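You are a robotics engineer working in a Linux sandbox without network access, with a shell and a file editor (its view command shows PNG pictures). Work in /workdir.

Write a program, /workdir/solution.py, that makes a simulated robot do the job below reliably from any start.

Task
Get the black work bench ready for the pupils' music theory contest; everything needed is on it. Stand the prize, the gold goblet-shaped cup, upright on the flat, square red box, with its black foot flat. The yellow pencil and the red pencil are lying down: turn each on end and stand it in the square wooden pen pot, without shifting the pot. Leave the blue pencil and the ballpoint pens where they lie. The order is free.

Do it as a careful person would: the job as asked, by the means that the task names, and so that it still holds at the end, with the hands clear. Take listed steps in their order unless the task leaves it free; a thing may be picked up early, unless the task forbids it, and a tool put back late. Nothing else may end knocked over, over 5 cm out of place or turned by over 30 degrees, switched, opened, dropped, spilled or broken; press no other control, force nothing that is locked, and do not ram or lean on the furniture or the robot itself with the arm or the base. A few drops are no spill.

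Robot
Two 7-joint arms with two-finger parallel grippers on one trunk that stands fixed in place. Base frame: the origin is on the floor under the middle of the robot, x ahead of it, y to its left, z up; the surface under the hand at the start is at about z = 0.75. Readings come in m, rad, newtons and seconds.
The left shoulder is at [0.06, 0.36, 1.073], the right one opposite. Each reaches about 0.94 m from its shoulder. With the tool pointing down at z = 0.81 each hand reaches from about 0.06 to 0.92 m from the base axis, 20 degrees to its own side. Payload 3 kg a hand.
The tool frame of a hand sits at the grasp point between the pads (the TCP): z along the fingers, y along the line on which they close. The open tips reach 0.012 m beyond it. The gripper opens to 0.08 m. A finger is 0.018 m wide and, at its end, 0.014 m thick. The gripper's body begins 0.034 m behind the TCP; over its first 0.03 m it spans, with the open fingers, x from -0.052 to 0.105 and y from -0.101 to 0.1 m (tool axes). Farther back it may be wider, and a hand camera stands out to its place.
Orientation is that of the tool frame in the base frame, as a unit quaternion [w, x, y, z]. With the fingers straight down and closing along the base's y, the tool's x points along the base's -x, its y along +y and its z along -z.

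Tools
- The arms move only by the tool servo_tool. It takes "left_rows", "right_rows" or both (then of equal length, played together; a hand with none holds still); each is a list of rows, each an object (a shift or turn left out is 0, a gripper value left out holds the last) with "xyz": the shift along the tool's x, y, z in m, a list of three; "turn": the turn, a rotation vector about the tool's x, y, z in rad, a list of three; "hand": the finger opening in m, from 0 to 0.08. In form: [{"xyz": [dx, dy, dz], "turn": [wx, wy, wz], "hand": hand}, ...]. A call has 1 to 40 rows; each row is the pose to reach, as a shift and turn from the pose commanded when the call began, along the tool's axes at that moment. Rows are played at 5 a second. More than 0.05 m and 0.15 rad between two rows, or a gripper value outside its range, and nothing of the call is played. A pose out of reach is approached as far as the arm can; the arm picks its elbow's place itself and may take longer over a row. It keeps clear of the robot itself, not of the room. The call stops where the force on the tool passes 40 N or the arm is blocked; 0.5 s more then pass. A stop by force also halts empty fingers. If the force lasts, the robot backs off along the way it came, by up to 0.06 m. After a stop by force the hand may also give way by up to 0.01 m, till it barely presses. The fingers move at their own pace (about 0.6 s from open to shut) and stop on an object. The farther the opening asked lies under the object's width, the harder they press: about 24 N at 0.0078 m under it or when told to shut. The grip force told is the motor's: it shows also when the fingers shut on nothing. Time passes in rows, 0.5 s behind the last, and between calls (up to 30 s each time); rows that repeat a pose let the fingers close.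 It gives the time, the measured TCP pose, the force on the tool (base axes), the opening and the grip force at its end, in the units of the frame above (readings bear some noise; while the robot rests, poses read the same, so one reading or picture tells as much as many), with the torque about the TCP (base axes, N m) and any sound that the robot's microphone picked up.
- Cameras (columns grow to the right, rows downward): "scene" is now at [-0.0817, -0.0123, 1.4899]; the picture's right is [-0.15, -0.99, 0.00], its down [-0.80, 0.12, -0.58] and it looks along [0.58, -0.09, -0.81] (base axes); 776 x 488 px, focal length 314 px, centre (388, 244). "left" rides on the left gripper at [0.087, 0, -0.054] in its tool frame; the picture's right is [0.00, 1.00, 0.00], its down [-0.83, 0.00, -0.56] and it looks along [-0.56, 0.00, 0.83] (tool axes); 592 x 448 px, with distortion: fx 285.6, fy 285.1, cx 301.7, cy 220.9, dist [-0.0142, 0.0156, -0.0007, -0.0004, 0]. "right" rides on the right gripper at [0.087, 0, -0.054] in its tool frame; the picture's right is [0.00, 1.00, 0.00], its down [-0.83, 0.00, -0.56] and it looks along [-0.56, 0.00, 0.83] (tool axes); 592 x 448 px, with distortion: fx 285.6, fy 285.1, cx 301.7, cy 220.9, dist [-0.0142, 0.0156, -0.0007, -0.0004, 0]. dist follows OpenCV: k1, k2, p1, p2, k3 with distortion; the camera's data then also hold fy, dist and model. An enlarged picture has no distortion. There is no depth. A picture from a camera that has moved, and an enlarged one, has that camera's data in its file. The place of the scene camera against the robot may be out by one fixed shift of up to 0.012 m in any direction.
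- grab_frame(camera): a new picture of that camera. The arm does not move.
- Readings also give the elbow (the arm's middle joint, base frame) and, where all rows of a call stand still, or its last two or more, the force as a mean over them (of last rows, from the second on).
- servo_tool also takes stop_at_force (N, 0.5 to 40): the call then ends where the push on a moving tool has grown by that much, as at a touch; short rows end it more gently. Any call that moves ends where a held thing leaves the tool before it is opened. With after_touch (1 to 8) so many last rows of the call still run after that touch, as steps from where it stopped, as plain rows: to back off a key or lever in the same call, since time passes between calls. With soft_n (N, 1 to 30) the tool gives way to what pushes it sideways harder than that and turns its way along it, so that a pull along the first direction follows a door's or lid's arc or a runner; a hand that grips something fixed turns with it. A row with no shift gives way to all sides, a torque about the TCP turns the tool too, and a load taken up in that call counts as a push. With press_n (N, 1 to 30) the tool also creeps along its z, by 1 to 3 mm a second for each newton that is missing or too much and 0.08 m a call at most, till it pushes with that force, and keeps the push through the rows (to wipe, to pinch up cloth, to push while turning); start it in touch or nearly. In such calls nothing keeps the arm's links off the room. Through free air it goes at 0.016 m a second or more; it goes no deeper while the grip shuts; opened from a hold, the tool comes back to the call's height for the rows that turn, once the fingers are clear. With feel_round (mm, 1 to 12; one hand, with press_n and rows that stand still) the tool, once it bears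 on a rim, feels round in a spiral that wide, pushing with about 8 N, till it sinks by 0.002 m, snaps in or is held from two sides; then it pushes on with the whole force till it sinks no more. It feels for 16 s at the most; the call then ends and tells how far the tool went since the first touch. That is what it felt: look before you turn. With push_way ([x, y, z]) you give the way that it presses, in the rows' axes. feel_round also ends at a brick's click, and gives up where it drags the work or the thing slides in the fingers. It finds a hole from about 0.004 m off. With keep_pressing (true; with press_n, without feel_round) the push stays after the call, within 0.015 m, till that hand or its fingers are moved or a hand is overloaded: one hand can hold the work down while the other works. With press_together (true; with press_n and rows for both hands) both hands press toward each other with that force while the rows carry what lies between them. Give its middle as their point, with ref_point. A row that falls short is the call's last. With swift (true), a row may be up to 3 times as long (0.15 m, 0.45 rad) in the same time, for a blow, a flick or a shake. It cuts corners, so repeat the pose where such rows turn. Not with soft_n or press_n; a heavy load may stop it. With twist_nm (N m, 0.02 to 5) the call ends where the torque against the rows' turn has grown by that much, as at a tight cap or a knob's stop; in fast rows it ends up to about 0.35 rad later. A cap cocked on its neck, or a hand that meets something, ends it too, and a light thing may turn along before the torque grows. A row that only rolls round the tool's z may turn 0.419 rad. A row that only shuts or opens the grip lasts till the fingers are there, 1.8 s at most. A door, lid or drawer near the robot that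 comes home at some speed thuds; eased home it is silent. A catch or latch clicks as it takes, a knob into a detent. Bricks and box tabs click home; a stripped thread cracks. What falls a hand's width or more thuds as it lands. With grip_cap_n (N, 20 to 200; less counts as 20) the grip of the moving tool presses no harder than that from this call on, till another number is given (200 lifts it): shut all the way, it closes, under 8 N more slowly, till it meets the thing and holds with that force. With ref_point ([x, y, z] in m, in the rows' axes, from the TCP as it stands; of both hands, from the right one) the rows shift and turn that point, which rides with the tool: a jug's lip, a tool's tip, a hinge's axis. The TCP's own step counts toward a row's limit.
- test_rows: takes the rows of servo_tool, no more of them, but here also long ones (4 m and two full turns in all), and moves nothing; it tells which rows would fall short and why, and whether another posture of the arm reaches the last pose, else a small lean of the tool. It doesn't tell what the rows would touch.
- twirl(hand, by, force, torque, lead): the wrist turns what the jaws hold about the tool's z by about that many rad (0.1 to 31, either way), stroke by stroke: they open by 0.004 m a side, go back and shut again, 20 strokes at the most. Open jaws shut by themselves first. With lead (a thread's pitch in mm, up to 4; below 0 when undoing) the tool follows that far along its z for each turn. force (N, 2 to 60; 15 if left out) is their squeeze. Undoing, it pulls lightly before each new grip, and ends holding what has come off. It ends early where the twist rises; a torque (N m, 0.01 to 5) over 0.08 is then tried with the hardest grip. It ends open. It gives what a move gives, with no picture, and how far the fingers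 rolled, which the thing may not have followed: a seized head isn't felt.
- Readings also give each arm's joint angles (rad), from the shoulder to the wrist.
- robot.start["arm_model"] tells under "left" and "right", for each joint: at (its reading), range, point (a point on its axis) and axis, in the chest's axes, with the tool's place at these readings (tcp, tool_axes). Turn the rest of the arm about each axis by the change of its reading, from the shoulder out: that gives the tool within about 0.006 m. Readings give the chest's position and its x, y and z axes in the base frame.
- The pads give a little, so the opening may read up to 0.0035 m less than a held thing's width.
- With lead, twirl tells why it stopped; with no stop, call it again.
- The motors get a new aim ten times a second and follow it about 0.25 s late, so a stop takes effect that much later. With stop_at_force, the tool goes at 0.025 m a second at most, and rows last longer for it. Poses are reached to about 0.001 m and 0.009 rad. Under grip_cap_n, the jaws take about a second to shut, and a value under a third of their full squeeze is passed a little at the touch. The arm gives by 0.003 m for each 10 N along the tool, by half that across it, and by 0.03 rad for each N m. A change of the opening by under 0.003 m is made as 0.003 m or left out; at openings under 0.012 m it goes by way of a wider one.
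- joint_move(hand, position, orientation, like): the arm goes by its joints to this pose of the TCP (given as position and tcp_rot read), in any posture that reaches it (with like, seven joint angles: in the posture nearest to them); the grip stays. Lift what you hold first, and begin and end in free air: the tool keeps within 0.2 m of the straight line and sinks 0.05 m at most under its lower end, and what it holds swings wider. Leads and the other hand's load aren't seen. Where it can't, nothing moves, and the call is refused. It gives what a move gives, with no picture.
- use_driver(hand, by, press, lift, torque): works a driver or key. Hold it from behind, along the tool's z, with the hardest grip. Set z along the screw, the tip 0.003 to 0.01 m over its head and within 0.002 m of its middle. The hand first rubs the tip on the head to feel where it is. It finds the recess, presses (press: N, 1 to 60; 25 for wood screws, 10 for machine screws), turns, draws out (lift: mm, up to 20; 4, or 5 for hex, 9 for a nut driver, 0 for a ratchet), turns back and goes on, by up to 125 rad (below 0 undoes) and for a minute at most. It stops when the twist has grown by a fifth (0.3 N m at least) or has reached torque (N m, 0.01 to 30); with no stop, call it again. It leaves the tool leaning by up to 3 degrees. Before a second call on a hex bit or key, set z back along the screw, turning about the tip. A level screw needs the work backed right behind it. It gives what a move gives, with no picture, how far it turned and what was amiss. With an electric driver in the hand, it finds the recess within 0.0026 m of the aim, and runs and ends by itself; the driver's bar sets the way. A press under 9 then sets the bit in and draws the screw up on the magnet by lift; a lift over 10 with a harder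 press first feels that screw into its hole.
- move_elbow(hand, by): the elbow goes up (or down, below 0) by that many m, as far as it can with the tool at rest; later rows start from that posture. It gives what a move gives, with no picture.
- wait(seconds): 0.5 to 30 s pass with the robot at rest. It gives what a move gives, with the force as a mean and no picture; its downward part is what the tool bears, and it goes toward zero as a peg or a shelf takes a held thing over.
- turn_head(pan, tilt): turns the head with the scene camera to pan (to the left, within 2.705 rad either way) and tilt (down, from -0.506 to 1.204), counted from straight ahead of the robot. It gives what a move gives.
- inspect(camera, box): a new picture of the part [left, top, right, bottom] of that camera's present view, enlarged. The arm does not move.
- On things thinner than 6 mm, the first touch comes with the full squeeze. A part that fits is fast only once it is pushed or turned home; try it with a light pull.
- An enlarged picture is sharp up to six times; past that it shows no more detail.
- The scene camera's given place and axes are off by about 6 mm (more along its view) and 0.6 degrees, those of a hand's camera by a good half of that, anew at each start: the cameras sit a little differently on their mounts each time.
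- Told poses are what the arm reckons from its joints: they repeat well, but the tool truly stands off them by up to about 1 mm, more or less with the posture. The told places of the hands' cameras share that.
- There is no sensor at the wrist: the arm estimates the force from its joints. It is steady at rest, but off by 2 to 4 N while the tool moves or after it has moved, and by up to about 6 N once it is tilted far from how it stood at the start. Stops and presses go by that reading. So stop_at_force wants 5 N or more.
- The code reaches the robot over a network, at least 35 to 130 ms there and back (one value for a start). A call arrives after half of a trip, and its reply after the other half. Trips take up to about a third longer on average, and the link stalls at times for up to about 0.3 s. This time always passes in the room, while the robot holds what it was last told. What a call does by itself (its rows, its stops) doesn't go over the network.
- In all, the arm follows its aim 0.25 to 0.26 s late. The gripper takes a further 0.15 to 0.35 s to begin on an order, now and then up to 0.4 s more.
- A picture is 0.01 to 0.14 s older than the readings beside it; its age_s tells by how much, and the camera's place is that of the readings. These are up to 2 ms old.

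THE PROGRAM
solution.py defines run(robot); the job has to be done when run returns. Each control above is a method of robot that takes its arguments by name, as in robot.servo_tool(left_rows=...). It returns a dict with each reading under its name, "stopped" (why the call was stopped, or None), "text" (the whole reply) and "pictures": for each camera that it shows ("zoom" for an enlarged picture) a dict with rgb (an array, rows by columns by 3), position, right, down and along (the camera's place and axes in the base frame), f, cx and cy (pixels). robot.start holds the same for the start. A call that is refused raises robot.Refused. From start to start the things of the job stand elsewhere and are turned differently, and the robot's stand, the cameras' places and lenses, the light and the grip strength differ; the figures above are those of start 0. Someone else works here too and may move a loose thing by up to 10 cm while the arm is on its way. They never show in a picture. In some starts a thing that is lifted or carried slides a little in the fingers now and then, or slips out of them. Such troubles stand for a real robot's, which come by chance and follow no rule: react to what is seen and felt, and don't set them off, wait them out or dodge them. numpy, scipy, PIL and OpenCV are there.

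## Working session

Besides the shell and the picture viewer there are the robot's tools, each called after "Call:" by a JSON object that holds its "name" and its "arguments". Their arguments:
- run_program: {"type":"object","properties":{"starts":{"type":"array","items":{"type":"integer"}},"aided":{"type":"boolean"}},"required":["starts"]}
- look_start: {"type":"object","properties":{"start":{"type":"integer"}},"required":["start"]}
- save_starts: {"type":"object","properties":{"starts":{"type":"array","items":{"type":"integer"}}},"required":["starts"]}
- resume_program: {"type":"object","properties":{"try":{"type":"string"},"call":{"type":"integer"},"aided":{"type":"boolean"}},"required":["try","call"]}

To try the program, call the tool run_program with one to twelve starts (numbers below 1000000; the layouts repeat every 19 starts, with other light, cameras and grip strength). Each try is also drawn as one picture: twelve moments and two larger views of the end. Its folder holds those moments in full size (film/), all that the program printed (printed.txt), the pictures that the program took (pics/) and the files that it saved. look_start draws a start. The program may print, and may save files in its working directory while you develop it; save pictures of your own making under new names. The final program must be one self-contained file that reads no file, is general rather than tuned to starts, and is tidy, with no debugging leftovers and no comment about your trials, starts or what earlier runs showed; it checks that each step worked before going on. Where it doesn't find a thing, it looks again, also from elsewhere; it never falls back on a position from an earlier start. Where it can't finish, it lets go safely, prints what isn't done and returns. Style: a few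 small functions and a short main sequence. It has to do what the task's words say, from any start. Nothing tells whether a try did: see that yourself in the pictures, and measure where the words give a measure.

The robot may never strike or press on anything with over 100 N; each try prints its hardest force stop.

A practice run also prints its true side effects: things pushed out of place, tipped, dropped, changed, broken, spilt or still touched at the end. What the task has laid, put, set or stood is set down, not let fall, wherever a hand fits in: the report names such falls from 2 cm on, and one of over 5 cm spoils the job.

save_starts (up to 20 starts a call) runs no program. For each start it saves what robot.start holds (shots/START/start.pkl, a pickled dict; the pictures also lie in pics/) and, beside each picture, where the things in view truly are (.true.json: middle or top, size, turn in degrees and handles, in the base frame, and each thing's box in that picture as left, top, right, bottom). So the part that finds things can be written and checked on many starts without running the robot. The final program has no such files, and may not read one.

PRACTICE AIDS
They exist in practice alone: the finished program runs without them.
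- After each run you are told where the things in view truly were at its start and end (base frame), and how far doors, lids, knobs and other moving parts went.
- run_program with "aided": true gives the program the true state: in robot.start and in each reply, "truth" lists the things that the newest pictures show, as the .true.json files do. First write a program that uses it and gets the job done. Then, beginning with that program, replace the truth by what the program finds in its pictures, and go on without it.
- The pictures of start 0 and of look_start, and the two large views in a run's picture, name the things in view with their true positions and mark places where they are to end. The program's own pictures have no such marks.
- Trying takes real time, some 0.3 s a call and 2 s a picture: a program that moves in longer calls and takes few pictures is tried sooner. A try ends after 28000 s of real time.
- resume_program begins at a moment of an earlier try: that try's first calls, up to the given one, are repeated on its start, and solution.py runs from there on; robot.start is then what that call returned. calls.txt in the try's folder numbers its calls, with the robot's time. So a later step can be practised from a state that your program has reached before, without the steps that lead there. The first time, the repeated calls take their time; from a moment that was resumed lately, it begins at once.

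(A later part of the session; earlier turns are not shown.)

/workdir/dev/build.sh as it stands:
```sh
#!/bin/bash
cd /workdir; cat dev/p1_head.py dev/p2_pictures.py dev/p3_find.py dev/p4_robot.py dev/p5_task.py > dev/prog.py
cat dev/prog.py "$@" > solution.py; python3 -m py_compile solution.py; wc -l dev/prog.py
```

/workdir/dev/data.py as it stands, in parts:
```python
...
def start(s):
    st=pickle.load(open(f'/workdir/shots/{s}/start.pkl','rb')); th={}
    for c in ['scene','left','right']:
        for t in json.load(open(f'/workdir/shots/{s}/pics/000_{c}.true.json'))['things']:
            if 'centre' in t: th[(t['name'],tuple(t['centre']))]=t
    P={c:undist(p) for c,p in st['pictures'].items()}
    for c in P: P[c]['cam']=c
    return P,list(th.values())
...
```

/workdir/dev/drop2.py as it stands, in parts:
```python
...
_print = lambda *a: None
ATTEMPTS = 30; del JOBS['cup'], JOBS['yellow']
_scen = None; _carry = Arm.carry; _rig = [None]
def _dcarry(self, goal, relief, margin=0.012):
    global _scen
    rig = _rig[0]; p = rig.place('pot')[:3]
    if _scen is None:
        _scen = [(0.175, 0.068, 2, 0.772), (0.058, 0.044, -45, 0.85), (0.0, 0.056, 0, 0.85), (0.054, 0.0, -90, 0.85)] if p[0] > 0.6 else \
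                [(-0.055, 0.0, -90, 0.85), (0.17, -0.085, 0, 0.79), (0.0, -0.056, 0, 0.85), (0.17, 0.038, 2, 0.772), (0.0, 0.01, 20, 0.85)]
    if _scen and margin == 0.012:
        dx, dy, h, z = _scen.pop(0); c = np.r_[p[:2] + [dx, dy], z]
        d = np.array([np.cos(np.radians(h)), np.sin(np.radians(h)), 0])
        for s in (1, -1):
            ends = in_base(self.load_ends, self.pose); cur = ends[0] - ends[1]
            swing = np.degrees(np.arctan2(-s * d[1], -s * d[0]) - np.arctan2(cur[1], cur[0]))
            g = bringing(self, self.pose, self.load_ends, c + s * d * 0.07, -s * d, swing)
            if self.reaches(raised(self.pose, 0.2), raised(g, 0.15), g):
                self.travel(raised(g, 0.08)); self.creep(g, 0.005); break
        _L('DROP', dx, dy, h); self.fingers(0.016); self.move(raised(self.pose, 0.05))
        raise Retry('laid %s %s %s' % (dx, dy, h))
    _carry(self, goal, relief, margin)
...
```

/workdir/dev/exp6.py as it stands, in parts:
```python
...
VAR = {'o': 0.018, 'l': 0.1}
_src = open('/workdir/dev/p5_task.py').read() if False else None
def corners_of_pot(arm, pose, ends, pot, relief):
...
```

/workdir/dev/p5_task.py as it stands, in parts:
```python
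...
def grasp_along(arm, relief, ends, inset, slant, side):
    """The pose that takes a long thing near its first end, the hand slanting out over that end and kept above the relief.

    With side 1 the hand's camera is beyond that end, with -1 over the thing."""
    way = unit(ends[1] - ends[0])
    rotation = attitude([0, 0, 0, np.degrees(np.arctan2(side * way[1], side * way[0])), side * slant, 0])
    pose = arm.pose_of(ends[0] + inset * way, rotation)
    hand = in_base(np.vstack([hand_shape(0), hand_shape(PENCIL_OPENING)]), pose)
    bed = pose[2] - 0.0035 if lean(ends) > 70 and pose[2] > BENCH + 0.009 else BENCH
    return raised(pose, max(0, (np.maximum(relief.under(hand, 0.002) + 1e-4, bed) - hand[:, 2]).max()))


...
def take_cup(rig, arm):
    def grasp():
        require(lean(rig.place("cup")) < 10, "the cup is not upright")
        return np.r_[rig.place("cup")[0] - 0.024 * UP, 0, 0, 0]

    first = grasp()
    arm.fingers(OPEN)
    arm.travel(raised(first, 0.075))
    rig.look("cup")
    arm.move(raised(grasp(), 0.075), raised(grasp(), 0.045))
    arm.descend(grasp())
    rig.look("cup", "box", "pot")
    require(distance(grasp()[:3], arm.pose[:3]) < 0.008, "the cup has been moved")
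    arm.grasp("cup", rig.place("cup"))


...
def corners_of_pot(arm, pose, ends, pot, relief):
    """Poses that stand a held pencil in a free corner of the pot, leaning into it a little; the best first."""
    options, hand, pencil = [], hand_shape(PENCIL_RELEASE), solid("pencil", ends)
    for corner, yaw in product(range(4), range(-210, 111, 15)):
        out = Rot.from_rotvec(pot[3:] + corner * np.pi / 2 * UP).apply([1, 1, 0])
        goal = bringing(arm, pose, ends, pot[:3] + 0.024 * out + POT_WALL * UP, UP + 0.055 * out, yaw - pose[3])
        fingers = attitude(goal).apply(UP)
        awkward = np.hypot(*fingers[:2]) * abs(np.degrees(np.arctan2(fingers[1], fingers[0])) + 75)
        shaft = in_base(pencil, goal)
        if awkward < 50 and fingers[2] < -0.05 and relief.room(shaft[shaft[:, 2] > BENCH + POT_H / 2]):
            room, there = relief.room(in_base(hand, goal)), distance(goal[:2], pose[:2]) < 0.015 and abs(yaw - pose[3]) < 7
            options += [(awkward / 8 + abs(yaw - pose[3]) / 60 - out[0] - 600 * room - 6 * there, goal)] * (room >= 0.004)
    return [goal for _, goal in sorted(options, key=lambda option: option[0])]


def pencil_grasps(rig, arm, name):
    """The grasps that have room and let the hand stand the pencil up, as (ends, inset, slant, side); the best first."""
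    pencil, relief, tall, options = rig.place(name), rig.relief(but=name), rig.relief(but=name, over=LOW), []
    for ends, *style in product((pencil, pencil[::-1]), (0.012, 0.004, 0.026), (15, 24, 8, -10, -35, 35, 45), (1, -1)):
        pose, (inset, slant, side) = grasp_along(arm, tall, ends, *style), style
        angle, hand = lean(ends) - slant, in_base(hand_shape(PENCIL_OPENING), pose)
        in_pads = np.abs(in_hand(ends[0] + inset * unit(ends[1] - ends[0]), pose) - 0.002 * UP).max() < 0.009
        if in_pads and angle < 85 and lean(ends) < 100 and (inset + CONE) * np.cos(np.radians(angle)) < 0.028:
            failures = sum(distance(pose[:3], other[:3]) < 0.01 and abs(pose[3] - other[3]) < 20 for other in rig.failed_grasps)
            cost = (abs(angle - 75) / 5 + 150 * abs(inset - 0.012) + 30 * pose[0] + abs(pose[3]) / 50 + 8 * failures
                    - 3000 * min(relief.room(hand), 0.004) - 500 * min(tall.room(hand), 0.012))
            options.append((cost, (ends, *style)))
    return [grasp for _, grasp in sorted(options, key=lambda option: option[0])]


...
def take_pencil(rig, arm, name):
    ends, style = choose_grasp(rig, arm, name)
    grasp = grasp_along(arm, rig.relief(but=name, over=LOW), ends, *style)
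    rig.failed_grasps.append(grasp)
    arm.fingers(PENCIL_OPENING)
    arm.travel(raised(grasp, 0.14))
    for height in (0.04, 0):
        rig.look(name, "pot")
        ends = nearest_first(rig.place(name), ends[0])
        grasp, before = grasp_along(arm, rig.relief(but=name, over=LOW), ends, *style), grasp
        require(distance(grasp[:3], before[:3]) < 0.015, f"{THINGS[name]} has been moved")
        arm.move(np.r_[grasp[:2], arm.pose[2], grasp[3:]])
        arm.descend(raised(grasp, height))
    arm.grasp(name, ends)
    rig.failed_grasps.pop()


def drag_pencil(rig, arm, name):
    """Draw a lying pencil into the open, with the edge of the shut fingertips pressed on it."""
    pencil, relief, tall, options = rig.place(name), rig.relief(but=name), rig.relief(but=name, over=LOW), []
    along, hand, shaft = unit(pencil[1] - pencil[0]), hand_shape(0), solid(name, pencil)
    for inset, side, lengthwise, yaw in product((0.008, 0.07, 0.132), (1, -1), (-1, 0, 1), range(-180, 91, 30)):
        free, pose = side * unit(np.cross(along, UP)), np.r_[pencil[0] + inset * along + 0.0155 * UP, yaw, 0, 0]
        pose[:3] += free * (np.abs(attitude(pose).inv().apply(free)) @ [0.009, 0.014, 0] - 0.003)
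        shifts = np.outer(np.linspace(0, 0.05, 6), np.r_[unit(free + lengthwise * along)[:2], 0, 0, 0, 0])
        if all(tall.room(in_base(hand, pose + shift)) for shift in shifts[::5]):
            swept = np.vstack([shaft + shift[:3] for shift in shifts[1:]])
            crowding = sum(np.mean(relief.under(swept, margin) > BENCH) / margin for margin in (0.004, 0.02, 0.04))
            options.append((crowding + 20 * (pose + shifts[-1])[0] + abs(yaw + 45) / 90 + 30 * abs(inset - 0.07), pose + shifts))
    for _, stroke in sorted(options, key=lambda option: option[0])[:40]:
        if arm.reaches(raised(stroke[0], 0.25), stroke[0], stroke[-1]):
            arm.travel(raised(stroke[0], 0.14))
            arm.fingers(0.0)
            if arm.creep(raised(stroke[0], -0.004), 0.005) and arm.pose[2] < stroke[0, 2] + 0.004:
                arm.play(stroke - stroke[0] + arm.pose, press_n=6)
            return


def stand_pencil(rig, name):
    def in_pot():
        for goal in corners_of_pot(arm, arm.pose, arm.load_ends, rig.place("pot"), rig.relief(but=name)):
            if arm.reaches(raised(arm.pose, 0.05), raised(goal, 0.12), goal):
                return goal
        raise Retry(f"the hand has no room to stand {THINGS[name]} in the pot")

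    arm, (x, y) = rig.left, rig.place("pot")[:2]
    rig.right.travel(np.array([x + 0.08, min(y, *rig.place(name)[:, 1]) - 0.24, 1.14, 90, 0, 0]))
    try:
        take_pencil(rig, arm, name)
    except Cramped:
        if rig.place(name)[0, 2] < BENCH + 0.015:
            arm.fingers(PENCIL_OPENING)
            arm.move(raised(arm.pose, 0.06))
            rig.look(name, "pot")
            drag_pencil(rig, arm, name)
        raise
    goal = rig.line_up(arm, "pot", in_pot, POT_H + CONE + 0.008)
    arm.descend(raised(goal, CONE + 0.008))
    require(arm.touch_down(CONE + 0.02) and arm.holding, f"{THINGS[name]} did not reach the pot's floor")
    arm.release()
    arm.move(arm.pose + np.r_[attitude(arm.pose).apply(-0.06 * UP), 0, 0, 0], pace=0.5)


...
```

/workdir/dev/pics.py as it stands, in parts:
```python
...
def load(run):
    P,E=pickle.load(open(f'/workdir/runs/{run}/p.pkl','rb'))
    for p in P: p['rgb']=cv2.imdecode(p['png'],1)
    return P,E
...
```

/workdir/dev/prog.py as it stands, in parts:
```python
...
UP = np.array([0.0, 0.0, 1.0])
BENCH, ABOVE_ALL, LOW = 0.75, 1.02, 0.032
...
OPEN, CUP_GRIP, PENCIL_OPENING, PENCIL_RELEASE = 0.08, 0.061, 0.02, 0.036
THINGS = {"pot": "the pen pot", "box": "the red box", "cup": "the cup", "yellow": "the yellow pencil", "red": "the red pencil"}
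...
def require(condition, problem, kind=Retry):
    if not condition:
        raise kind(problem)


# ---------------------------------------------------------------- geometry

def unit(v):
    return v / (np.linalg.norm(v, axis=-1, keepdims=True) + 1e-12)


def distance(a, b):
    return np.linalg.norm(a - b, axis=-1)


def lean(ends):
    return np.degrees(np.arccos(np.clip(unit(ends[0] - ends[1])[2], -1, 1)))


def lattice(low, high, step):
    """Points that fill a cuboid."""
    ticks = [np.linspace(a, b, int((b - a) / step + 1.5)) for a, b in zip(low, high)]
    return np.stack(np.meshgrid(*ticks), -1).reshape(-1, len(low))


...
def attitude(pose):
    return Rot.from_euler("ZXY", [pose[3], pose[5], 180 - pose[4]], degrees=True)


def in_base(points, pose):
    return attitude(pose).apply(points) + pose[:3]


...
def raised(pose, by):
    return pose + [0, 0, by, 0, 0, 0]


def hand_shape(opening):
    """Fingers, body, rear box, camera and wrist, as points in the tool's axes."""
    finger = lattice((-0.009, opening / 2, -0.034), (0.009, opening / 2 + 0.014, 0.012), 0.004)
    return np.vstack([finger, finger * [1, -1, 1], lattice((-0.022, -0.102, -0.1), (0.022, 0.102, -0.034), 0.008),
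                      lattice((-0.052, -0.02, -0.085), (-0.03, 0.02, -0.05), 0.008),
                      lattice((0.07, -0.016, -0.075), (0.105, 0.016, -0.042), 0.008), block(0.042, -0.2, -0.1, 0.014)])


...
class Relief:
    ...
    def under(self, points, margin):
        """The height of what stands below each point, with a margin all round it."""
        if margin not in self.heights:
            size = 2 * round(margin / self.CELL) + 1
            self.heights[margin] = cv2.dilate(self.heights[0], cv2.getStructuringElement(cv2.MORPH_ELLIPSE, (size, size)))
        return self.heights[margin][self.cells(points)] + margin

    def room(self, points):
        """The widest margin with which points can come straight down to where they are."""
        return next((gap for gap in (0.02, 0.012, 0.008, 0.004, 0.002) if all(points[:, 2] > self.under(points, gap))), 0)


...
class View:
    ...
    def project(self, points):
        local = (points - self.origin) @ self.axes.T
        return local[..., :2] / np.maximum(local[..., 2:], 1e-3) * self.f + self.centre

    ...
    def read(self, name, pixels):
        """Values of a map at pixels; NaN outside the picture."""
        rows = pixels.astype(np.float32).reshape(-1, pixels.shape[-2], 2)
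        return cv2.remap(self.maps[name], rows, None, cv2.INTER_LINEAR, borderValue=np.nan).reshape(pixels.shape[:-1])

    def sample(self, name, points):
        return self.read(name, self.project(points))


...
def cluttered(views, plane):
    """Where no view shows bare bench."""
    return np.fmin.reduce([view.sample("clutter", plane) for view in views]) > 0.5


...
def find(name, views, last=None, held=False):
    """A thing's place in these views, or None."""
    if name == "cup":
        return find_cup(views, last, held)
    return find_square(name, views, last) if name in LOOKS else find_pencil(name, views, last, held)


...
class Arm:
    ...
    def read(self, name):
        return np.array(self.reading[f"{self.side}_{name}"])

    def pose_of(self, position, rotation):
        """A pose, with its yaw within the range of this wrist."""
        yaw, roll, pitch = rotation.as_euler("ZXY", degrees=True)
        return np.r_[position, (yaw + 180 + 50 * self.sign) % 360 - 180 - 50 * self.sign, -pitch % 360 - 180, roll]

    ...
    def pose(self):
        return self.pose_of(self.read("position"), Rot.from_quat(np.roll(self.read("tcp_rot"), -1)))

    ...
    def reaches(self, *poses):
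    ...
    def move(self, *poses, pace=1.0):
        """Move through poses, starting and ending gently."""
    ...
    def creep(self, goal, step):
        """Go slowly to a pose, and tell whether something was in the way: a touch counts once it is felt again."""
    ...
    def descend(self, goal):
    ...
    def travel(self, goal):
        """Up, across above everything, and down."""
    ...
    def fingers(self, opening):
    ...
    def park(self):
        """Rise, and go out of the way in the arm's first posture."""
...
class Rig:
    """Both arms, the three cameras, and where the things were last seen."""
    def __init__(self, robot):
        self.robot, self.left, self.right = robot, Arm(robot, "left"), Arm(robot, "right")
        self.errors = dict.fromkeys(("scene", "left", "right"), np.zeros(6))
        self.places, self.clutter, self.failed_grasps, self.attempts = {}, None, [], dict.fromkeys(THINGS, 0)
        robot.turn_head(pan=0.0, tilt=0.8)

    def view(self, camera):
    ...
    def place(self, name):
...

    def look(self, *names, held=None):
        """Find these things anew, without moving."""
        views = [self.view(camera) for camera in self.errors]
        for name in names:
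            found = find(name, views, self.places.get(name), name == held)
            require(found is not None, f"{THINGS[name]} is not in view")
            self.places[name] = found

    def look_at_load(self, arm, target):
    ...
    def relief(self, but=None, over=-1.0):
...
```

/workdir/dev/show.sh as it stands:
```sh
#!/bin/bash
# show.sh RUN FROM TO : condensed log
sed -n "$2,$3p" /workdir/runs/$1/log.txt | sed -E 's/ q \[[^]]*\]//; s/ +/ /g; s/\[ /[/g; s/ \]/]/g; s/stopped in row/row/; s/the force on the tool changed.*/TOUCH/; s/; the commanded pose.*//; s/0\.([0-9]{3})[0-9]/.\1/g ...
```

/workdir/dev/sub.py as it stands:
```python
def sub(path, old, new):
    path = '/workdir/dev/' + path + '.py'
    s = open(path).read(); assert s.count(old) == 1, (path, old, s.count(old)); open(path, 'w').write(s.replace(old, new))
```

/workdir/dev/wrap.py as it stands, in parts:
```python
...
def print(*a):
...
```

```bash
cd /workdir && cp -r dev /tmp/dev_backup_$(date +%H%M) && python3 - <<'EOF'
import sys,re; sys.path.insert(0,'/workdir/dev')
from sub import sub
s=open('/workdir/dev/p5_task.py').read()
a=s.index('def drag_pencil'); b=s.index('def stand_pencil')
new='''def pencil_nudges(rig, arm, name):
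    """Strokes of the shut fingers that push one end of a lying pencil into the open; the best first."""
    pencil, others, everything, hand, options = rig.place(name), rig.relief(but=name), rig.relief(), hand_shape(0), []
    for ends, inset, angle, turn in product((pencil, pencil[::-1]), (-0.02, -0.005, 0.01), range(-90, 91, 45), range(0, 360, 90)):
        along = unit((ends[1] - ends[0]) * [1, 1, 0])
        way = Rot.from_rotvec(angle * UP, degrees=True).apply(along)
        aim = arm.pose_of(np.r_[(ends[0] + inset * along)[:2], BENCH + 0.0135], attitude([0, 0, 0, heading(way) + turn, 0, 0]))
        stroke = aim + np.outer(np.linspace(-0.035, 0.03, 8), np.r_[way, 0, 0, 0])
        if everything.room(in_base(hand, stroke[0])) and all(others.room(in_base(hand, pose)) for pose in stroke):
            shaft = np.linspace(ends[0] + 0.04 * way, ends[1] + 0.04 * (1.3 * (way @ along) * along - 0.3 * way), 30)
            crowding = sum(np.maximum(others.under(shaft, gap) - gap - BENCH, 0).mean() / gap for gap in (0.004, 0.02, 0.04))
            options.append((8 * crowding + 30 * aim[0] + abs(aim[3]) / 100 + abs(inset) * 50 + rig.penalty(stroke[0]), stroke))
    return best_first(options)


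def nudge_pencil(rig, arm, name):
    for stroke in pencil_nudges(rig, arm, name):
        if arm.reaches(raised(stroke[0], 0.28), stroke[0], stroke[-1], raised(stroke[-1], 0.28)):
            rig.tried.append(stroke[0])
            arm.travel(raised(stroke[0], 0.14))
            arm.fingers(0.0)
            arm.descend(stroke[0])
            arm.creep(stroke[-1], 0.004)
            return


'''
s=s[:a]+new+s[b:]
s=s.replace('''        if rig.place(name)[0, 2] < BENCH + 0.015:
            arm.fingers(PENCIL_OPENING)
            arm.move(raised(arm.pose, 0.06))
            rig.look(name, "pot")
            drag_pencil(rig, arm, name)
''','''        if rig.place(name)[0, 2] < BENCH + 0.025:
            arm.fingers(PENCIL_OPENING)
            arm.park()
            rig.look(name, also=["pot"])
            nudge_pencil(rig, arm, name)
''')
s=s.replace('''        rig.look(name, "pot")
        ends = nearest''','''        rig.look(name, also=["pot"])
        ends = nearest''')
s=s.replace('rig.look("cup", "box", "pot")','rig.look("cup", also=["box", "pot"])')
s=s.replace('''            failures = sum(distance(pose[:3], other[:3]) < 0.01 and abs(pose[3] - other[3]) < 20 for other in rig.failed_grasps)
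''','').replace('+ 8 * failures','+ rig.penalty(pose)').replace('rig.failed_grasps','rig.tried')
s=s.replace('return [goal for _, goal in sorted(options, key=lambda option: option[0])]','return best_first(options)')
s=s.replace('return [grasp for _, grasp in sorted(options, key=lambda option: option[0])]','return best_first(options)')
s=s.replace('np.degrees(np.arctan2(side * way[1], side * way[0]))','heading(side * way)')
s=s.replace('np.degrees(np.arctan2(fingers[1], fingers[0]))','heading(fingers)')
open('/workdir/dev/p5_task.py','w').write(s)
sub('p1_head','''def lean(ends):''','''def heading(way):
    return np.degrees(np.arctan2(way[1], way[0]))


def lean(ends):''')
sub('p1_head','''        raise kind(problem)
''','''        raise kind(problem)


def best_first(costs_and_options):
    return [option for _, option in sorted(costs_and_options, key=lambda pair: pair[0])]
''')
sub('p4_robot','self.failed_grasps, self.attempts','self.tried, self.attempts')
sub('p4_robot','''    def look(self, *names, held=None):
        """Find these things anew, without moving."""
        views = [self.view(camera) for camera in self.errors]
        for name in names:
            found = find(name, views, self.places.get(name), name == held)
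            require(found is not None, f"{THINGS[name]} is not in view")
            self.places[name] = found
''','''    def penalty(self, pose):
        """The cost of trying a pose like those that have not helped."""
        return 8 * sum(distance(pose[:3], other[:3]) < 0.01 and abs(pose[3] - other[3]) < 20 for other in self.tried)

    def look(self, *names, held=None, also=()):
        """Find these things anew without moving, and also some others if they are in view."""
        views = [self.view(camera) for camera in self.errors]
        for name in (*names, *also):
            found = find(name, views, self.places.get(name), name == held)
            require(found is not None or name in also, f"{THINGS[name]} is not in view")
            if found is not None:
                self.places[name] = found
''')
EOF
cat > /tmp/t.py <<'EOF'
import sys; sys.path.insert(0,'/workdir/dev')
src=''.join(open(f'/workdir/dev/{f}.py').read() for f in ('p1_head','p2_pictures','p3_find','p4_robot','p5_task'))
exec(src)
import pickle,time
np.set_printoptions(precision=3,suppress=True,linewidth=200)
class R: start=pickle.load(open('/workdir/shots/0/start.pkl','rb')); turn_head=lambda s,**k:0
rig=Rig(R()); arm=rig.left
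pot=np.array([.64,.13,.75,0,0,0])
rig.clutter=np.vstack([lattice((.73,.178,.78),(.89,.186,.78),.002),lattice((.70,.015,.78),(.85,.065,.78),.002)])
for c,L,h in (([.691,.173,.7535],90,-47),([.705,.167,.7535],90,-46),([.815,.198,.7535],90,2),([.82,.204,.7535],90,0),([.82,.191,.7535],90,0),([.64,.178,.7535],90,0),([.688,.13,.7535],90,90),([.592,.13,.7535],90,90),([.64,.082,.7535],90,0)):
    d=np.array([np.sin(np.radians(L))*np.cos(np.radians(h)),np.sin(np.radians(L))*np.sin(np.radians(h)),np.cos(np.radians(L))])
    rig.places={'pot':pot,'red':np.array(c)+np.outer([.07,-.07],d)}
    t=time.time(); g=pencil_nudges(rig,arm,'red'); t=time.time()-t
    gs=pencil_grasps(rig,arm,'red'); rel=rig.relief(but='red'); tall=rig.relief(but='red',over=LOW)
    print(c,h,len(g),'%.1fs'%t, 'grasps',len(gs),'with room',sum(rel.room(in_base(hand_shape(.02),grasp_along(arm,tall,*x)))>0 for x in gs))
    for s in g[:3]: print('    ',s[0,:2],s[-1,:2],s[0,3].round())
EOF
python3 /tmp/t.py
```

```text
[0.691, 0.173, 0.7535] -47 2 0.2s grasps 8 with room 3
     [0.595 0.24 ] [0.66  0.238] -92.0
     [0.741 0.083] [0.743 0.148] -182.0
[0.705, 0.167, 0.7535] -46 4 0.2s grasps 12 with room 3
     [0.607 0.232] [0.672 0.231] -91.0
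     [0.746 0.089] [0.747 0.154] -181.0
     [0.782 0.137] [0.736 0.092] -226.0
[0.815, 0.198, 0.7535] 2 12 0.2s grasps 37 with room 0
     [0.931 0.177] [0.883 0.222] -43.0
     [0.931 0.177] [0.883 0.222] 47.0
     [0.931 0.177] [0.883 0.222] -133.0
[0.82, 0.204, 0.7535] 0 26 0.2s grasps 39 with room 0
     [0.91  0.169] [0.91  0.234] 0.0
     [0.92  0.179] [0.874 0.225] 45.0
     [0.91  0.169] [0.91  0.234] 90.0
[0.82, 0.191, 0.7535] 0 12 0.2s grasps 37 with room 0
     [0.91  0.156] [0.91  0.221] 0.0
     [0.935 0.166] [0.889 0.212] -45.0
     [0.935 0.166] [0.889 0.212] 45.0
[0.64, 0.178, 0.7535] 0 0 0.1s grasps 2 with room 1
[0.688, 0.13, 0.7535] 90 0 0.1s grasps 2 with room 1
[0.592, 0.13, 0.7535] 90 0 0.1s grasps 2 with room 2
[0.64, 0.082, 0.7535] 0 0 0.1s grasps 2 with room 1
```

```bash
cd /workdir && python3 - <<'EOF'
import sys; sys.path.insert(0,'/workdir/dev')
from sub import sub
sub('drop2','ATTEMPTS = 30','ATTEMPTS = 9')
s=open('/workdir/dev/drop2.py').read()
a=s.index('        _scen = ['); b=s.index('    if _scen and')
s=s[:a]+'''        _scen = [(0.058, 0.044, -45, 0.85), (0.0, 0.056, 0, 0.85), (0.054, 0.0, -90, 0.85)] if p[0] > 0.6 else \\
                [(0.175, 0.068, 2, 0.772), (0.058, 0.044, -45, 0.85), (-0.05, 0.05, 45, 0.85)]
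'''+s[b:]
open('/workdir/dev/drop2.py','w').write(s)
EOF
dev/build.sh dev/wrap.py dev/drop2.py
```

```text
869 dev/prog.py
```

Call:
{"name": "run_program", "arguments": {"starts": [25,35], "aided": true}}

```text
start 25: the program ran to its end; ended at 504 s after 347 calls; force stops 0; side effects: none; picture: runs/019_start25/film.png
truly, at the start (base frame, m): cup trophy middle [0.559, -0.191, 0.85], turned 151.0 degrees; medal box middle [0.667, -0.356, 0.767], turned 124.0 degrees; pencil middle [0.81, 0.252, 0.754], turned -6.0 degrees; pencil middle [0.81, 0.217, 0.754], turned -2.0 degrees; pen pot middle [0.64, 0.13, 0.795], turned 0.0 degrees
truly, at the end (base frame, m): cup trophy middle [0.559, -0.191, 0.85], turned 151.0 degrees; medal box middle [0.667, -0.356, 0.767], turned 124.0 degrees; pencil middle [0.81, 0.252, 0.754], turned -6.0 degrees; pen pot top [0.64, 0.13, 0.755], turned 0.0 degrees; pencil middle [0.672, 0.163, 0.834], turned -140.0 degrees; label printer power key middle [0.774, -0.394, 0.776], slid to -0.0 (shut 0.0, open 0.003); label printer clear key middle [0.774, -0.44, 0.776], slid to -0.0 (shut 0.0, open 0.003); label printer letter z key middle [0.799, -0.392, 0.776], slid to -0.0 (shut 0.0, open 0.003); label printer letter x key middle [0.799, -0.409, 0.776], slid to -0.0 (shut 0.0, open 0.003); label printer letter c key middle [0.799, -0.426, 0.776], slid to -0.0 (shut 0.0, open 0.003); label printer letter a key middle [0.817, -0.387, 0.776], slid to -0.0 (shut 0.0, open 0.003); label printer letter v key middle [0.799, -0.443, 0.776], slid to -0.0 (shut 0.0, open 0.003); label printer letter s key middle [0.817, -0.404, 0.776], slid to -0.0 (shut 0.0, open 0.003); label printer letter d key middle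 [0.817, -0.421, 0.776], slid to -0.0 (shut 0.0, open 0.003); label printer letter f key middle [0.817, -0.438, 0.776], slid to -0.0 (shut 0.0, open 0.003); label printer letter q key middle [0.835, -0.382, 0.776], slid to -0.0 (shut 0.0, open 0.003)
truly, parts that move: label printer power key slides from 0 (shut) to 3 (open) mm: -0 at the start, -0 to -0 on the way, -0 at the end; label printer clear key slides from 0 (shut) to 3 (open) mm: -0 at the start, -0 to -0 on the way, -0 at the end; label printer letter z key slides from 0 (shut) to 3 (open) mm: -0 at the start, -0 to -0 on the way, -0 at the end; label printer letter x key slides from 0 (shut) to 3 (open) mm: -0 at the start, -0 to -0 on the way, -0 at the end; label printer letter c key slides from 0 (shut) to 3 (open) mm: -0 at the start, -0 to -0 on the way, -0 at the end; label printer letter a key slides from 0 (shut) to 3 (open) mm: -0 at the start, -0 to -0 on the way, -0 at the end; label printer letter v key slides from 0 (shut) to 3 (open) mm: -0 at the start, -0 to -0 on the way, -0 at the end; label printer letter s key slides from 0 (shut) to 3 (open) mm: -0 at the start, -0 to -0 on the way, -0 at the end

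start 35: the program ran to its end; ended at 831 s after 457 calls; force stops 0; side effects: none; picture: runs/019_start35/film.png
truly, at the start (base frame, m): cup trophy middle [0.41, -0.208, 0.85], turned -38.0 degrees; medal box middle [0.57, -0.372, 0.767], turned 92.0 degrees; pencil middle [0.71, 0.202, 0.754], turned -6.0 degrees; pen pot top [0.54, 0.08, 0.755], turned 0.0 degrees; pencil middle [0.71, 0.167, 0.754], turned -2.0 degrees; pen pot middle [0.54, 0.08, 0.795], turned 0.0 degrees; pencil middle [0.71, 0.132, 0.754], turned 2.0 degrees; air conditioner remote battery cover middle [0.654, -0.01, 0.78], turned to 0.0 degrees (shut 0.0, open 115.0); air conditioner remote cooler key middle [0.702, 0.006, 0.774], slid to -0.0 (shut 0.0, open 0.003); air conditioner remote warmer key middle [0.726, 0.006, 0.774], slid to -0.0 (shut 0.0, open 0.003); air conditioner remote timer key middle [0.702, -0.026, 0.774], slid to -0.0 (shut 0.0, open 0.003); air conditioner remote power key middle [0.75, 0.006, 0.774], slid to -0.0 (shut 0.0, open 0.003); air conditioner remote middle [0.72, -0.01, 0.761], turned -90.0 degrees; air conditioner remote swing key middle [0.726, -0.026, 0.774], slid to -0.0 (shut 0.0, open 0.003); mobile phone home key middle [0.666, -0.307, 0.759], slid to -0.0 (shut 0.0, open 0.001); battery tester test key middle [0.663, -0.17, 0.774], slid to -0.0 (shut 0.0, open 0.003)
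truly, at the end (base frame, m): cup trophy middle [0.41, -0.208, 0.85], turned -38.0 degrees; medal box middle [0.57, -0.372, 0.767], turned 92.0 degrees; pencil middle [0.711, 0.202, 0.754], turned -11.0 degrees; pen pot top [0.54, 0.08, 0.755], turned 0.0 degrees; pencil middle [0.731, 0.19, 0.754], turned 169.0 degrees; label printer power key middle [0.674, -0.444, 0.776], slid to -0.0 (shut 0.0, open 0.003); label printer letter z key middle [0.699, -0.442, 0.776], slid to -0.0 (shut 0.0, open 0.003); label printer letter a key middle [0.717, -0.437, 0.776], slid to -0.0 (shut 0.0, open 0.003); label printer letter q key middle [0.735, -0.432, 0.776], slid to -0.0 (shut 0.0, open 0.003); label printer letter x key middle [0.699, -0.459, 0.776], slid to -0.0 (shut 0.0, open 0.003); label printer letter s key middle [0.717, -0.454, 0.776], slid to -0.0 (shut 0.0, open 0.003); label printer letter w key middle [0.735, -0.449, 0.776], slid to -0.0 (shut 0.0, open 0.003); label printer letter c key middle [0.699, -0.476, 0.776], slid to -0.0 (shut 0.0, open 0.003); mobile phone home key middle [0.666, -0.307, 0.759], slid to -0.0 (shut 0.0, open 0.001); label printer letter d key middle [0.717, -0.471, 0.776], slid to -0.0 (shut 0.0, open 0.003); label printer letter e key middle [0.735, -0.466, 0.776], slid to -0.0 (shut 0.0, open 0.003)
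truly, parts that move: air conditioner remote battery cover turns from 0 (shut) to 115 (open) degrees: 0 at the start, 0 to 0 on the way, 0 at the end; air conditioner remote cooler key slides from 0 (shut) to 3 (open) mm: -0 at the start, -0 to -0 on the way, -0 at the end; air conditioner remote warmer key slides from 0 (shut) to 3 (open) mm: -0 at the start, -0 to -0 on the way, -0 at the end; air conditioner remote timer key slides from 0 (shut) to 3 (open) mm: -0 at the start, -0 to -0 on the way, -0 at the end; air conditioner remote power key slides from 0 (shut) to 3 (open) mm: -0 at the start, -0 to -0 on the way, -0 at the end; air conditioner remote swing key slides from 0 (shut) to 3 (open) mm: -0 at the start, -0 to -0 on the way, -0 at the end; mobile phone home key slides from 0 (shut) to 1 (open) mm: -0 at the start, -0 to -0 on the way, -0 at the end; battery tester test key slides from 0 (shut) to 3 (open) mm: -0 at the start, -0 to -0 on the way, -0 at the end
```

```bash
cd /workdir; for r in 019_start25 019_start35; do echo == $r; python3 dev/story.py $r | cut -c1-190; grep TRUTH runs/$r/log.txt; done
```

```text
== 019_start25
60 red 8 [.820 .217 .753] L90 h-2 ERR [10 0 -1] -2/30 g[.761 .218 .764] [-182.7 -15.1 -0. ] t25 -> laid 0.058 0.044 -45
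102 red 23 [0.698 .175 .753] L90 h-46 ERR [-6 7 -0] 134/30 g t12 -> no grasp on the red pencil has room and is in re
144 red 35 [.726 .167 0.754 ] L90 h-60 ERR [-5 8 -0] 120/30 g[.759 .108 .764] [-60.5 -15.4 0.1] t5 -> laid 0.0 0.056 0
215 red 50 [.640 .187 .753] L90 h180 ERR [8 0 -0] 0/30 g[.574 0.187 0.765 ] [-179.3 -45. 0.2] t41 -> the hand has no room to stand the red pencil in 
261 red 65 [.640 .187 .753] L90 h-179 ERR [7 1 -1] 1/30 g[.576 0.187 .764] [-178.8 -45.4 -0.1] t9 -> laid 0.054 0.0 -90
334   g[.577 .186 .765] [-179. -45. 0.2] t23 -> PRINT All in place.
TRUTH l(0.810 0.252 0.754 -6) l(0.810 0.217 0.754 -2) t(0.640 0.130 0.795 0) l(0.810 0.182 0.754 2)
TRUTH l(0.810 0.252 0.754 -6) l(0.704 0.169 0.754 134) t(0.640 0.130 0.795 0) l(0.810 0.182 0.754 2)
TRUTH l(0.810 0.252 0.754 -6) l(0.731 0.159 0.754 120) t(0.640 0.130 0.795 0) l(0.810 0.182 0.754 2)
TRUTH l(0.810 0.252 0.754 -6) l(0.632 0.187 0.754 0) t(0.640 0.130 0.795 0) l(0.810 0.182 0.754 2)
TRUTH l(0.810 0.252 0.754 -6) l(0.633 0.187 0.754 1) t(0.640 0.130 0.795 0) l(0.810 0.182 0.754 2)
TRUTH l(0.810 0.252 0.754 -6) l(0.633 0.187 0.754 1) t(0.640 0.130 0.795 0) l(0.810 0.182 0.754 2)
TRUTH l(0.810 0.252 0.754 -6) l(0.672 0.163 0.834 -140)
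== 019_start35
33 red 8 [.720 .166 .754] L90 h-2 ERR [11 -0 0] -2/30 g t4 -> the red pencil has been moved
75 red 23 [.656 .163 .753] L90 h-2 ERR [11 -0 -0] -2/30 g[.712 .161 .764] [-1.8 -15.1 -0. ] t4 -> laid 0.175 0.068 2
124 red 38 [.715 .147 .754] L90 h2 ERR [-9 0 0] -178/30 g t7 -> something is in the way of the left hand
362 red 128 [.722 .193 .754] L89 h-12 ERR [-9 -0 1] 168/32 g t4 -> the left hand got no good hold
402 red 146 [.721 .190 .754] L89 h-12 ERR [-9 -1 0] 168/30 g t4 -> something is in the way of the left hand
422   g t0 -> the red pencil
TRUTH l(0.710 0.202 0.754 -6) l(0.710 0.167 0.754 -2) t(0.540 0.080 0.795 0) l(0.710 0.132 0.754 2)
TRUTH l(0.710 0.202 0.754 -6) l(0.645 0.164 0.754 -2) t(0.540 0.080 0.795 0) l(0.710 0.132 0.754 2)
TRUTH l(0.710 0.202 0.754 -6) l(0.724 0.147 0.754 -178) t(0.540 0.080 0.795 0) l(0.710 0.132 0.754 2)
TRUTH l(0.710 0.202 0.754 -6) l(0.727 0.127 0.754 -160) t(0.540 0.080 0.795 0) l(0.714 0.111 0.754 18)
TRUTH l(0.710 0.202 0.754 -6) l(0.727 0.127 0.754 -161) t(0.540 0.080 0.795 0) l(0.716 0.108 0.754 14)
TRUTH l(0.710 0.202 0.754 -6) l(0.726 0.150 0.754 176) t(0.540 0.080 0.795 0) l(0.712 0.139 0.754 -7)
TRUTH l(0.710 0.202 0.754 -6) l(0.723 0.171 0.754 -169) t(0.540 0.080 0.795 0) l(0.712 0.139 0.754 -7)
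TRUTH l(0.712 0.208 0.754 -11) l(0.731 0.194 0.754 168) t(0.540 0.080 0.795 0) l(0.732 0.164 0.754 -30)
TRUTH l(0.711 0.204 0.754 -12) l(0.731 0.191 0.754 168) t(0.540 0.080 0.795 0) l(0.734 0.160 0.754 -28)
TRUTH l(0.711 0.202 0.754 -11) l(0.731 0.190 0.754 169) t(0.540 0.080 0.795 0) l(0.734 0.160 0.754 -28)
```

```bash
cd /workdir && dev/show.sh 019_start35 92 400 | grep -v "see .* \(box\|cup\|yellow\|pot\)" | grep -v "^[0-9]* [0-9.]* r " | grep -v "1\.1[0-9]*\]\|1\.099\|CAL\|test.*fall" | cut -c1-150 | grep " 7 \| 7$\|PRINT\|TRUTH" | grep -v "\.80[0-9]\]" | head -60
```

```text
TRUTH l(0.710 0.202 0.754 -6) l(0.724 0.147 0.754 -178) t(0.540 0.080 0.795 0) l(0.710 0.132 0.754 2)
118 228.1 l 10 [.670 .146 .771] [-179.1 -14.9 0.2] F [-0.5, -0.1, 0.5] w .019 0.0 7 row 10 (left hand): TOUCH
119 229.2 l 3 [.670 .146 .771] [-179.1 -15.1 0.2] F [0.2, 2.0, -0.2] w .019 0.0 7 row 3 (left hand): TOUCH
133 250.6 l 29 [.638 .179 .762] [-178.2 -0.1 -0.2] F [0.8, -2.1, 1.8] w 0.0 30.3 7 
134 254.8 l 18 [.641 .114 0.764] [-178.5 -0.1 0.2] F [0.6, 0.8, -1.9] w 0.0 29.8 7 
PRINT While placing the red pencil: something is in the way of the left hand
TRUTH l(0.710 0.202 0.754 -6) l(0.727 0.127 0.754 -160) t(0.540 0.080 0.795 0) l(0.714 0.111 0.754 18)
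170 325.3 l 9 [.664 .104 .770] [-160.6 -8.3 0.] F [-0.7, 0.5, -0.4] w .020 0.0 7 row 9 (left hand): TOUCH
171 326.5 l 3 [.664 .104 .770] [-160.6 -8.3 0.] F [0.5, -1.0, 0.4] w .020 0.1 7 row 3 (left hand): TOUCH
187 348.6 l 30 [.646 .073 .768] [-206. -0.2 0.1] F [-0.9, 0.4, 1.4] w 0.0 30.3 7 row 30 (left hand): TOUCH
188 349.6 l 2 [.647 .073 .767] [-206.5 -0.4 0.] F [-2.7, -0.9, 7.7] w 0.0 30.6 7 
PRINT While placing the red pencil: something is in the way of the left hand
TRUTH l(0.710 0.202 0.754 -6) l(0.727 0.127 0.754 -161) t(0.540 0.080 0.795 0) l(0.716 0.108 0.754 14)
224 418.7 l 9 [0.677 .109 .771] [-161.7 -14.8 0.1] F [0.1, -0.7, 1.7] w .020 0.4 7 row 9 (left hand): TOUCH
225 419.8 l 3 [.677 .110 .771] [-161.7 -15. 0.1] F [-0.4, -0.9, 0.5] w .020 0.0 7 row 3 (left hand): TOUCH
241 444.6 l 18 [.638 .128 .763] [-161.5 0. 0.2] F [-0.3, -1.7, 0.0] w 0.0 30.3 7 
PRINT While placing the red pencil: something is in the way of the left hand
TRUTH l(0.710 0.202 0.754 -6) l(0.726 0.150 0.754 176) t(0.540 0.080 0.795 0) l(0.712 0.139 0.754 -7)
280 513.0 l 10 [0.66 0.155 .770] [-4.8 8.1 -0.] F [-1.1, 0.0, 2.2] w .020 0.2 7 row 10 (left hand): TOUCH
281 514.1 l 3 [.660 .155 .770] [-4.8 7.7 -0.1] F [0.0, 0.0, -0.6] w .020 0.1 7 row 3 (left hand): TOUCH
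296 537.8 l 30 [.805 .108 .763] [85.2 0. -0.2] F [0.1, 0.4, 3.1] w 0.0 30.3 7 
297 542.0 l 18 [.811 .173 0.763] [85.1 -0.1 0.2] F [0.0, -0.4, 0.6] w 0.0 30.1 7 
PRINT While placing the red pencil: something is in the way of the left hand
TRUTH l(0.710 0.202 0.754 -6) l(0.723 0.171 0.754 -169) t(0.540 0.080 0.795 0) l(0.712 0.139 0.754 -7)
332 610.2 l 9 [.656 .157 .770] [-169.8 -8. -0.1] F [-0.6, 0.1, 0.9] w .020 0.0 7 row 9 (left hand): TOUCH
333 611.4 l 3 [.656 .157 .770] [-169.8 -8. -0.1] F [-0.8, -0.7, 1.0] w .020 0.0 7 row 3 (left hand): TOUCH
343 631.5 l 30 [.637 .127 .763] [-124.1 0.1 0.5] F [0.1, -0.4, 1.0] w 0.0 30.0 7 
344 635.7 l 18 [.671 .182 .763] [-124.1 0. 0.] F [-0.6, 0.4, -0.2] w 0.0 30.6 7 
PRINT While placing the red pencil: something is in the way of the left hand
TRUTH l(0.712 0.208 0.754 -11) l(0.731 0.194 0.754 168) t(0.540 0.080 0.795 0) l(0.732 0.164 0.754 -30)
382 704.0 l 10 [0.667 .206 .770] [-12.3 15. 0.1] F [-0.1, 0.0, 0.1] w .020 0.1 7 row 10 (left hand): TOUCH
383 705.5 l 3 [.666 .207 .767] [-12.6 14.6 -0.1] F [0.5, -1.6, 0.4] w .020 0.1 7 row 3 (left hand): TOUCH
384 706.7 l 2 [.666 .207 .767] [-12.2 15. -0.] F [0.5, -0.7, -0.4] w .020 0.0 7 row 2 (left hand): TOUCH
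PRINT While placing the red pencil: the left hand got no good hold
TRUTH l(0.711 0.204 0.754 -12) l(0.731 0.191 0.754 168) t(0.540 0.080 0.795 0) l(0.734 0.160 0.754 -28)
428 785.2 l 9 [.679 .201 0.771] [-12.1 14.9 0.1] F [0.9, 0.1, 0.5] w .020 0.0 7 row 9 (left hand): TOUCH
429 786.5 l 3 [.679 .200 .770] [-12.2 14.9 -0.] F [0.3, 1.1, 1.9] w .020 0.0 7 row 3 (left hand): TOUCH
```

```bash
cd /workdir && cat > /tmp/c.py <<'EOF'
import sys; sys.path.insert(0,'/workdir/dev')
import prog, pics, numpy as np, cv2
from prog import *
PE=pics.load('019_start35')
V=pics.views('019_start35',range(30,39),PE)
red=find('red',V); print(red)
x,y=np.meshgrid(np.arange(.58,.86,.0005),np.arange(.08,.24,.0005)); plane=np.dstack([x,y,x*0+.754])
c=cluttered(V,plane)
v=V[1]; px=v.project(plane).astype(np.float32); im=cv2.remap(PE[0][31]['rgb'],px,None,cv2.INTER_LINEAR)
out=np.vstack([im[::-1],np.dstack([c[::-1]*255]*3).astype(np.uint8)])
cv2.imwrite('/tmp/a.png',cv2.resize(out,None,fx=1.5,fy=1.5)[...,::-1])
EOF
python3 /tmp/c.py
```

```text
[[0.78518477 0.14946522 0.7546099 ]
 [0.64526068 0.14552036 0.7535    ]]
```

View /tmp/a.png

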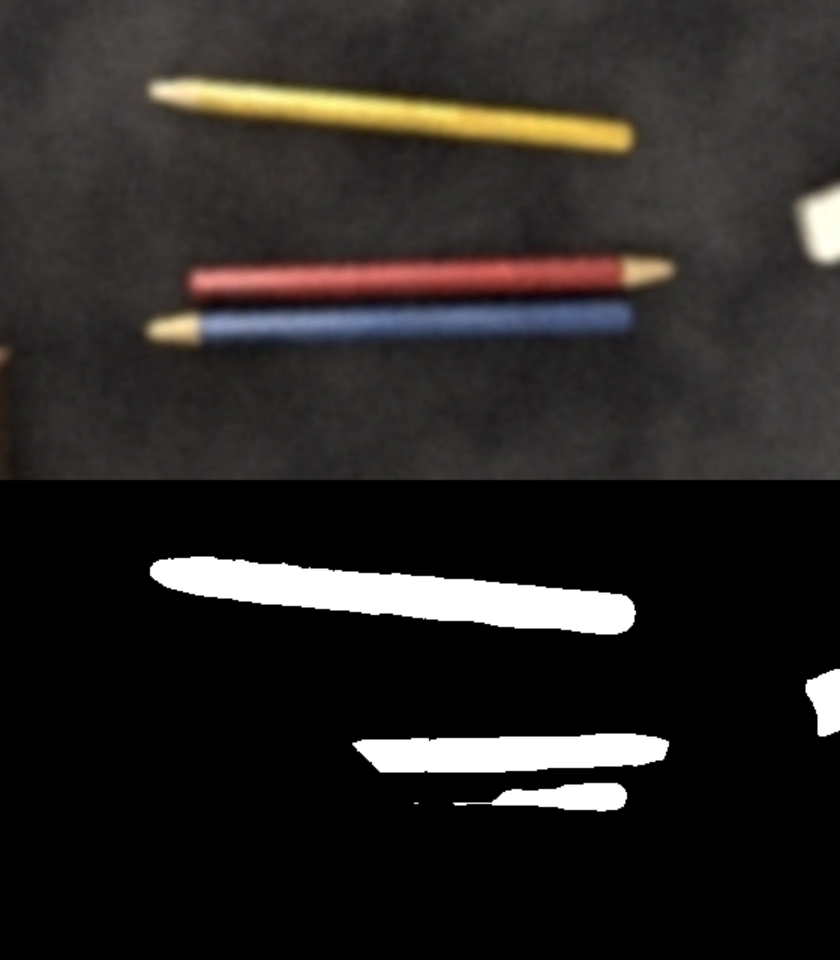

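```bash
cd /workdir && cat > /tmp/c.py <<'EOF'
import sys; sys.path.insert(0,'/workdir/dev')
import prog, pics, numpy as np, cv2
from prog import *
PE=pics.load('019_start35')
V=pics.views('019_start35',range(30,39),PE)
x,y=np.meshgrid(np.arange(.46,.86,.001),np.arange(-.04,.26,.001)); plane=np.dstack([x,y,x*0+.754])
S=np.array([v.sample('clutter',plane) for v in V])
ims=[np.clip(np.nan_to_num(s,nan=.25)*200,0,255) for s in S]
ims+=[(np.nanmedian(S,0)>.5)*255.,(np.nanpercentile(S,30,axis=0)>.5)*255.,(np.nanmedian(S[[3,7,8]],0)>.5)*255.]
ims=[np.pad(i[::-1],2,constant_values=128) for i in ims]
cv2.imwrite('/tmp/a.png',np.vstack([np.hstack(ims[k:k+4]) for k in (0,4,8)]).astype(np.uint8))
EOF
python3 /tmp/c.py
```

```text
(no output)
```

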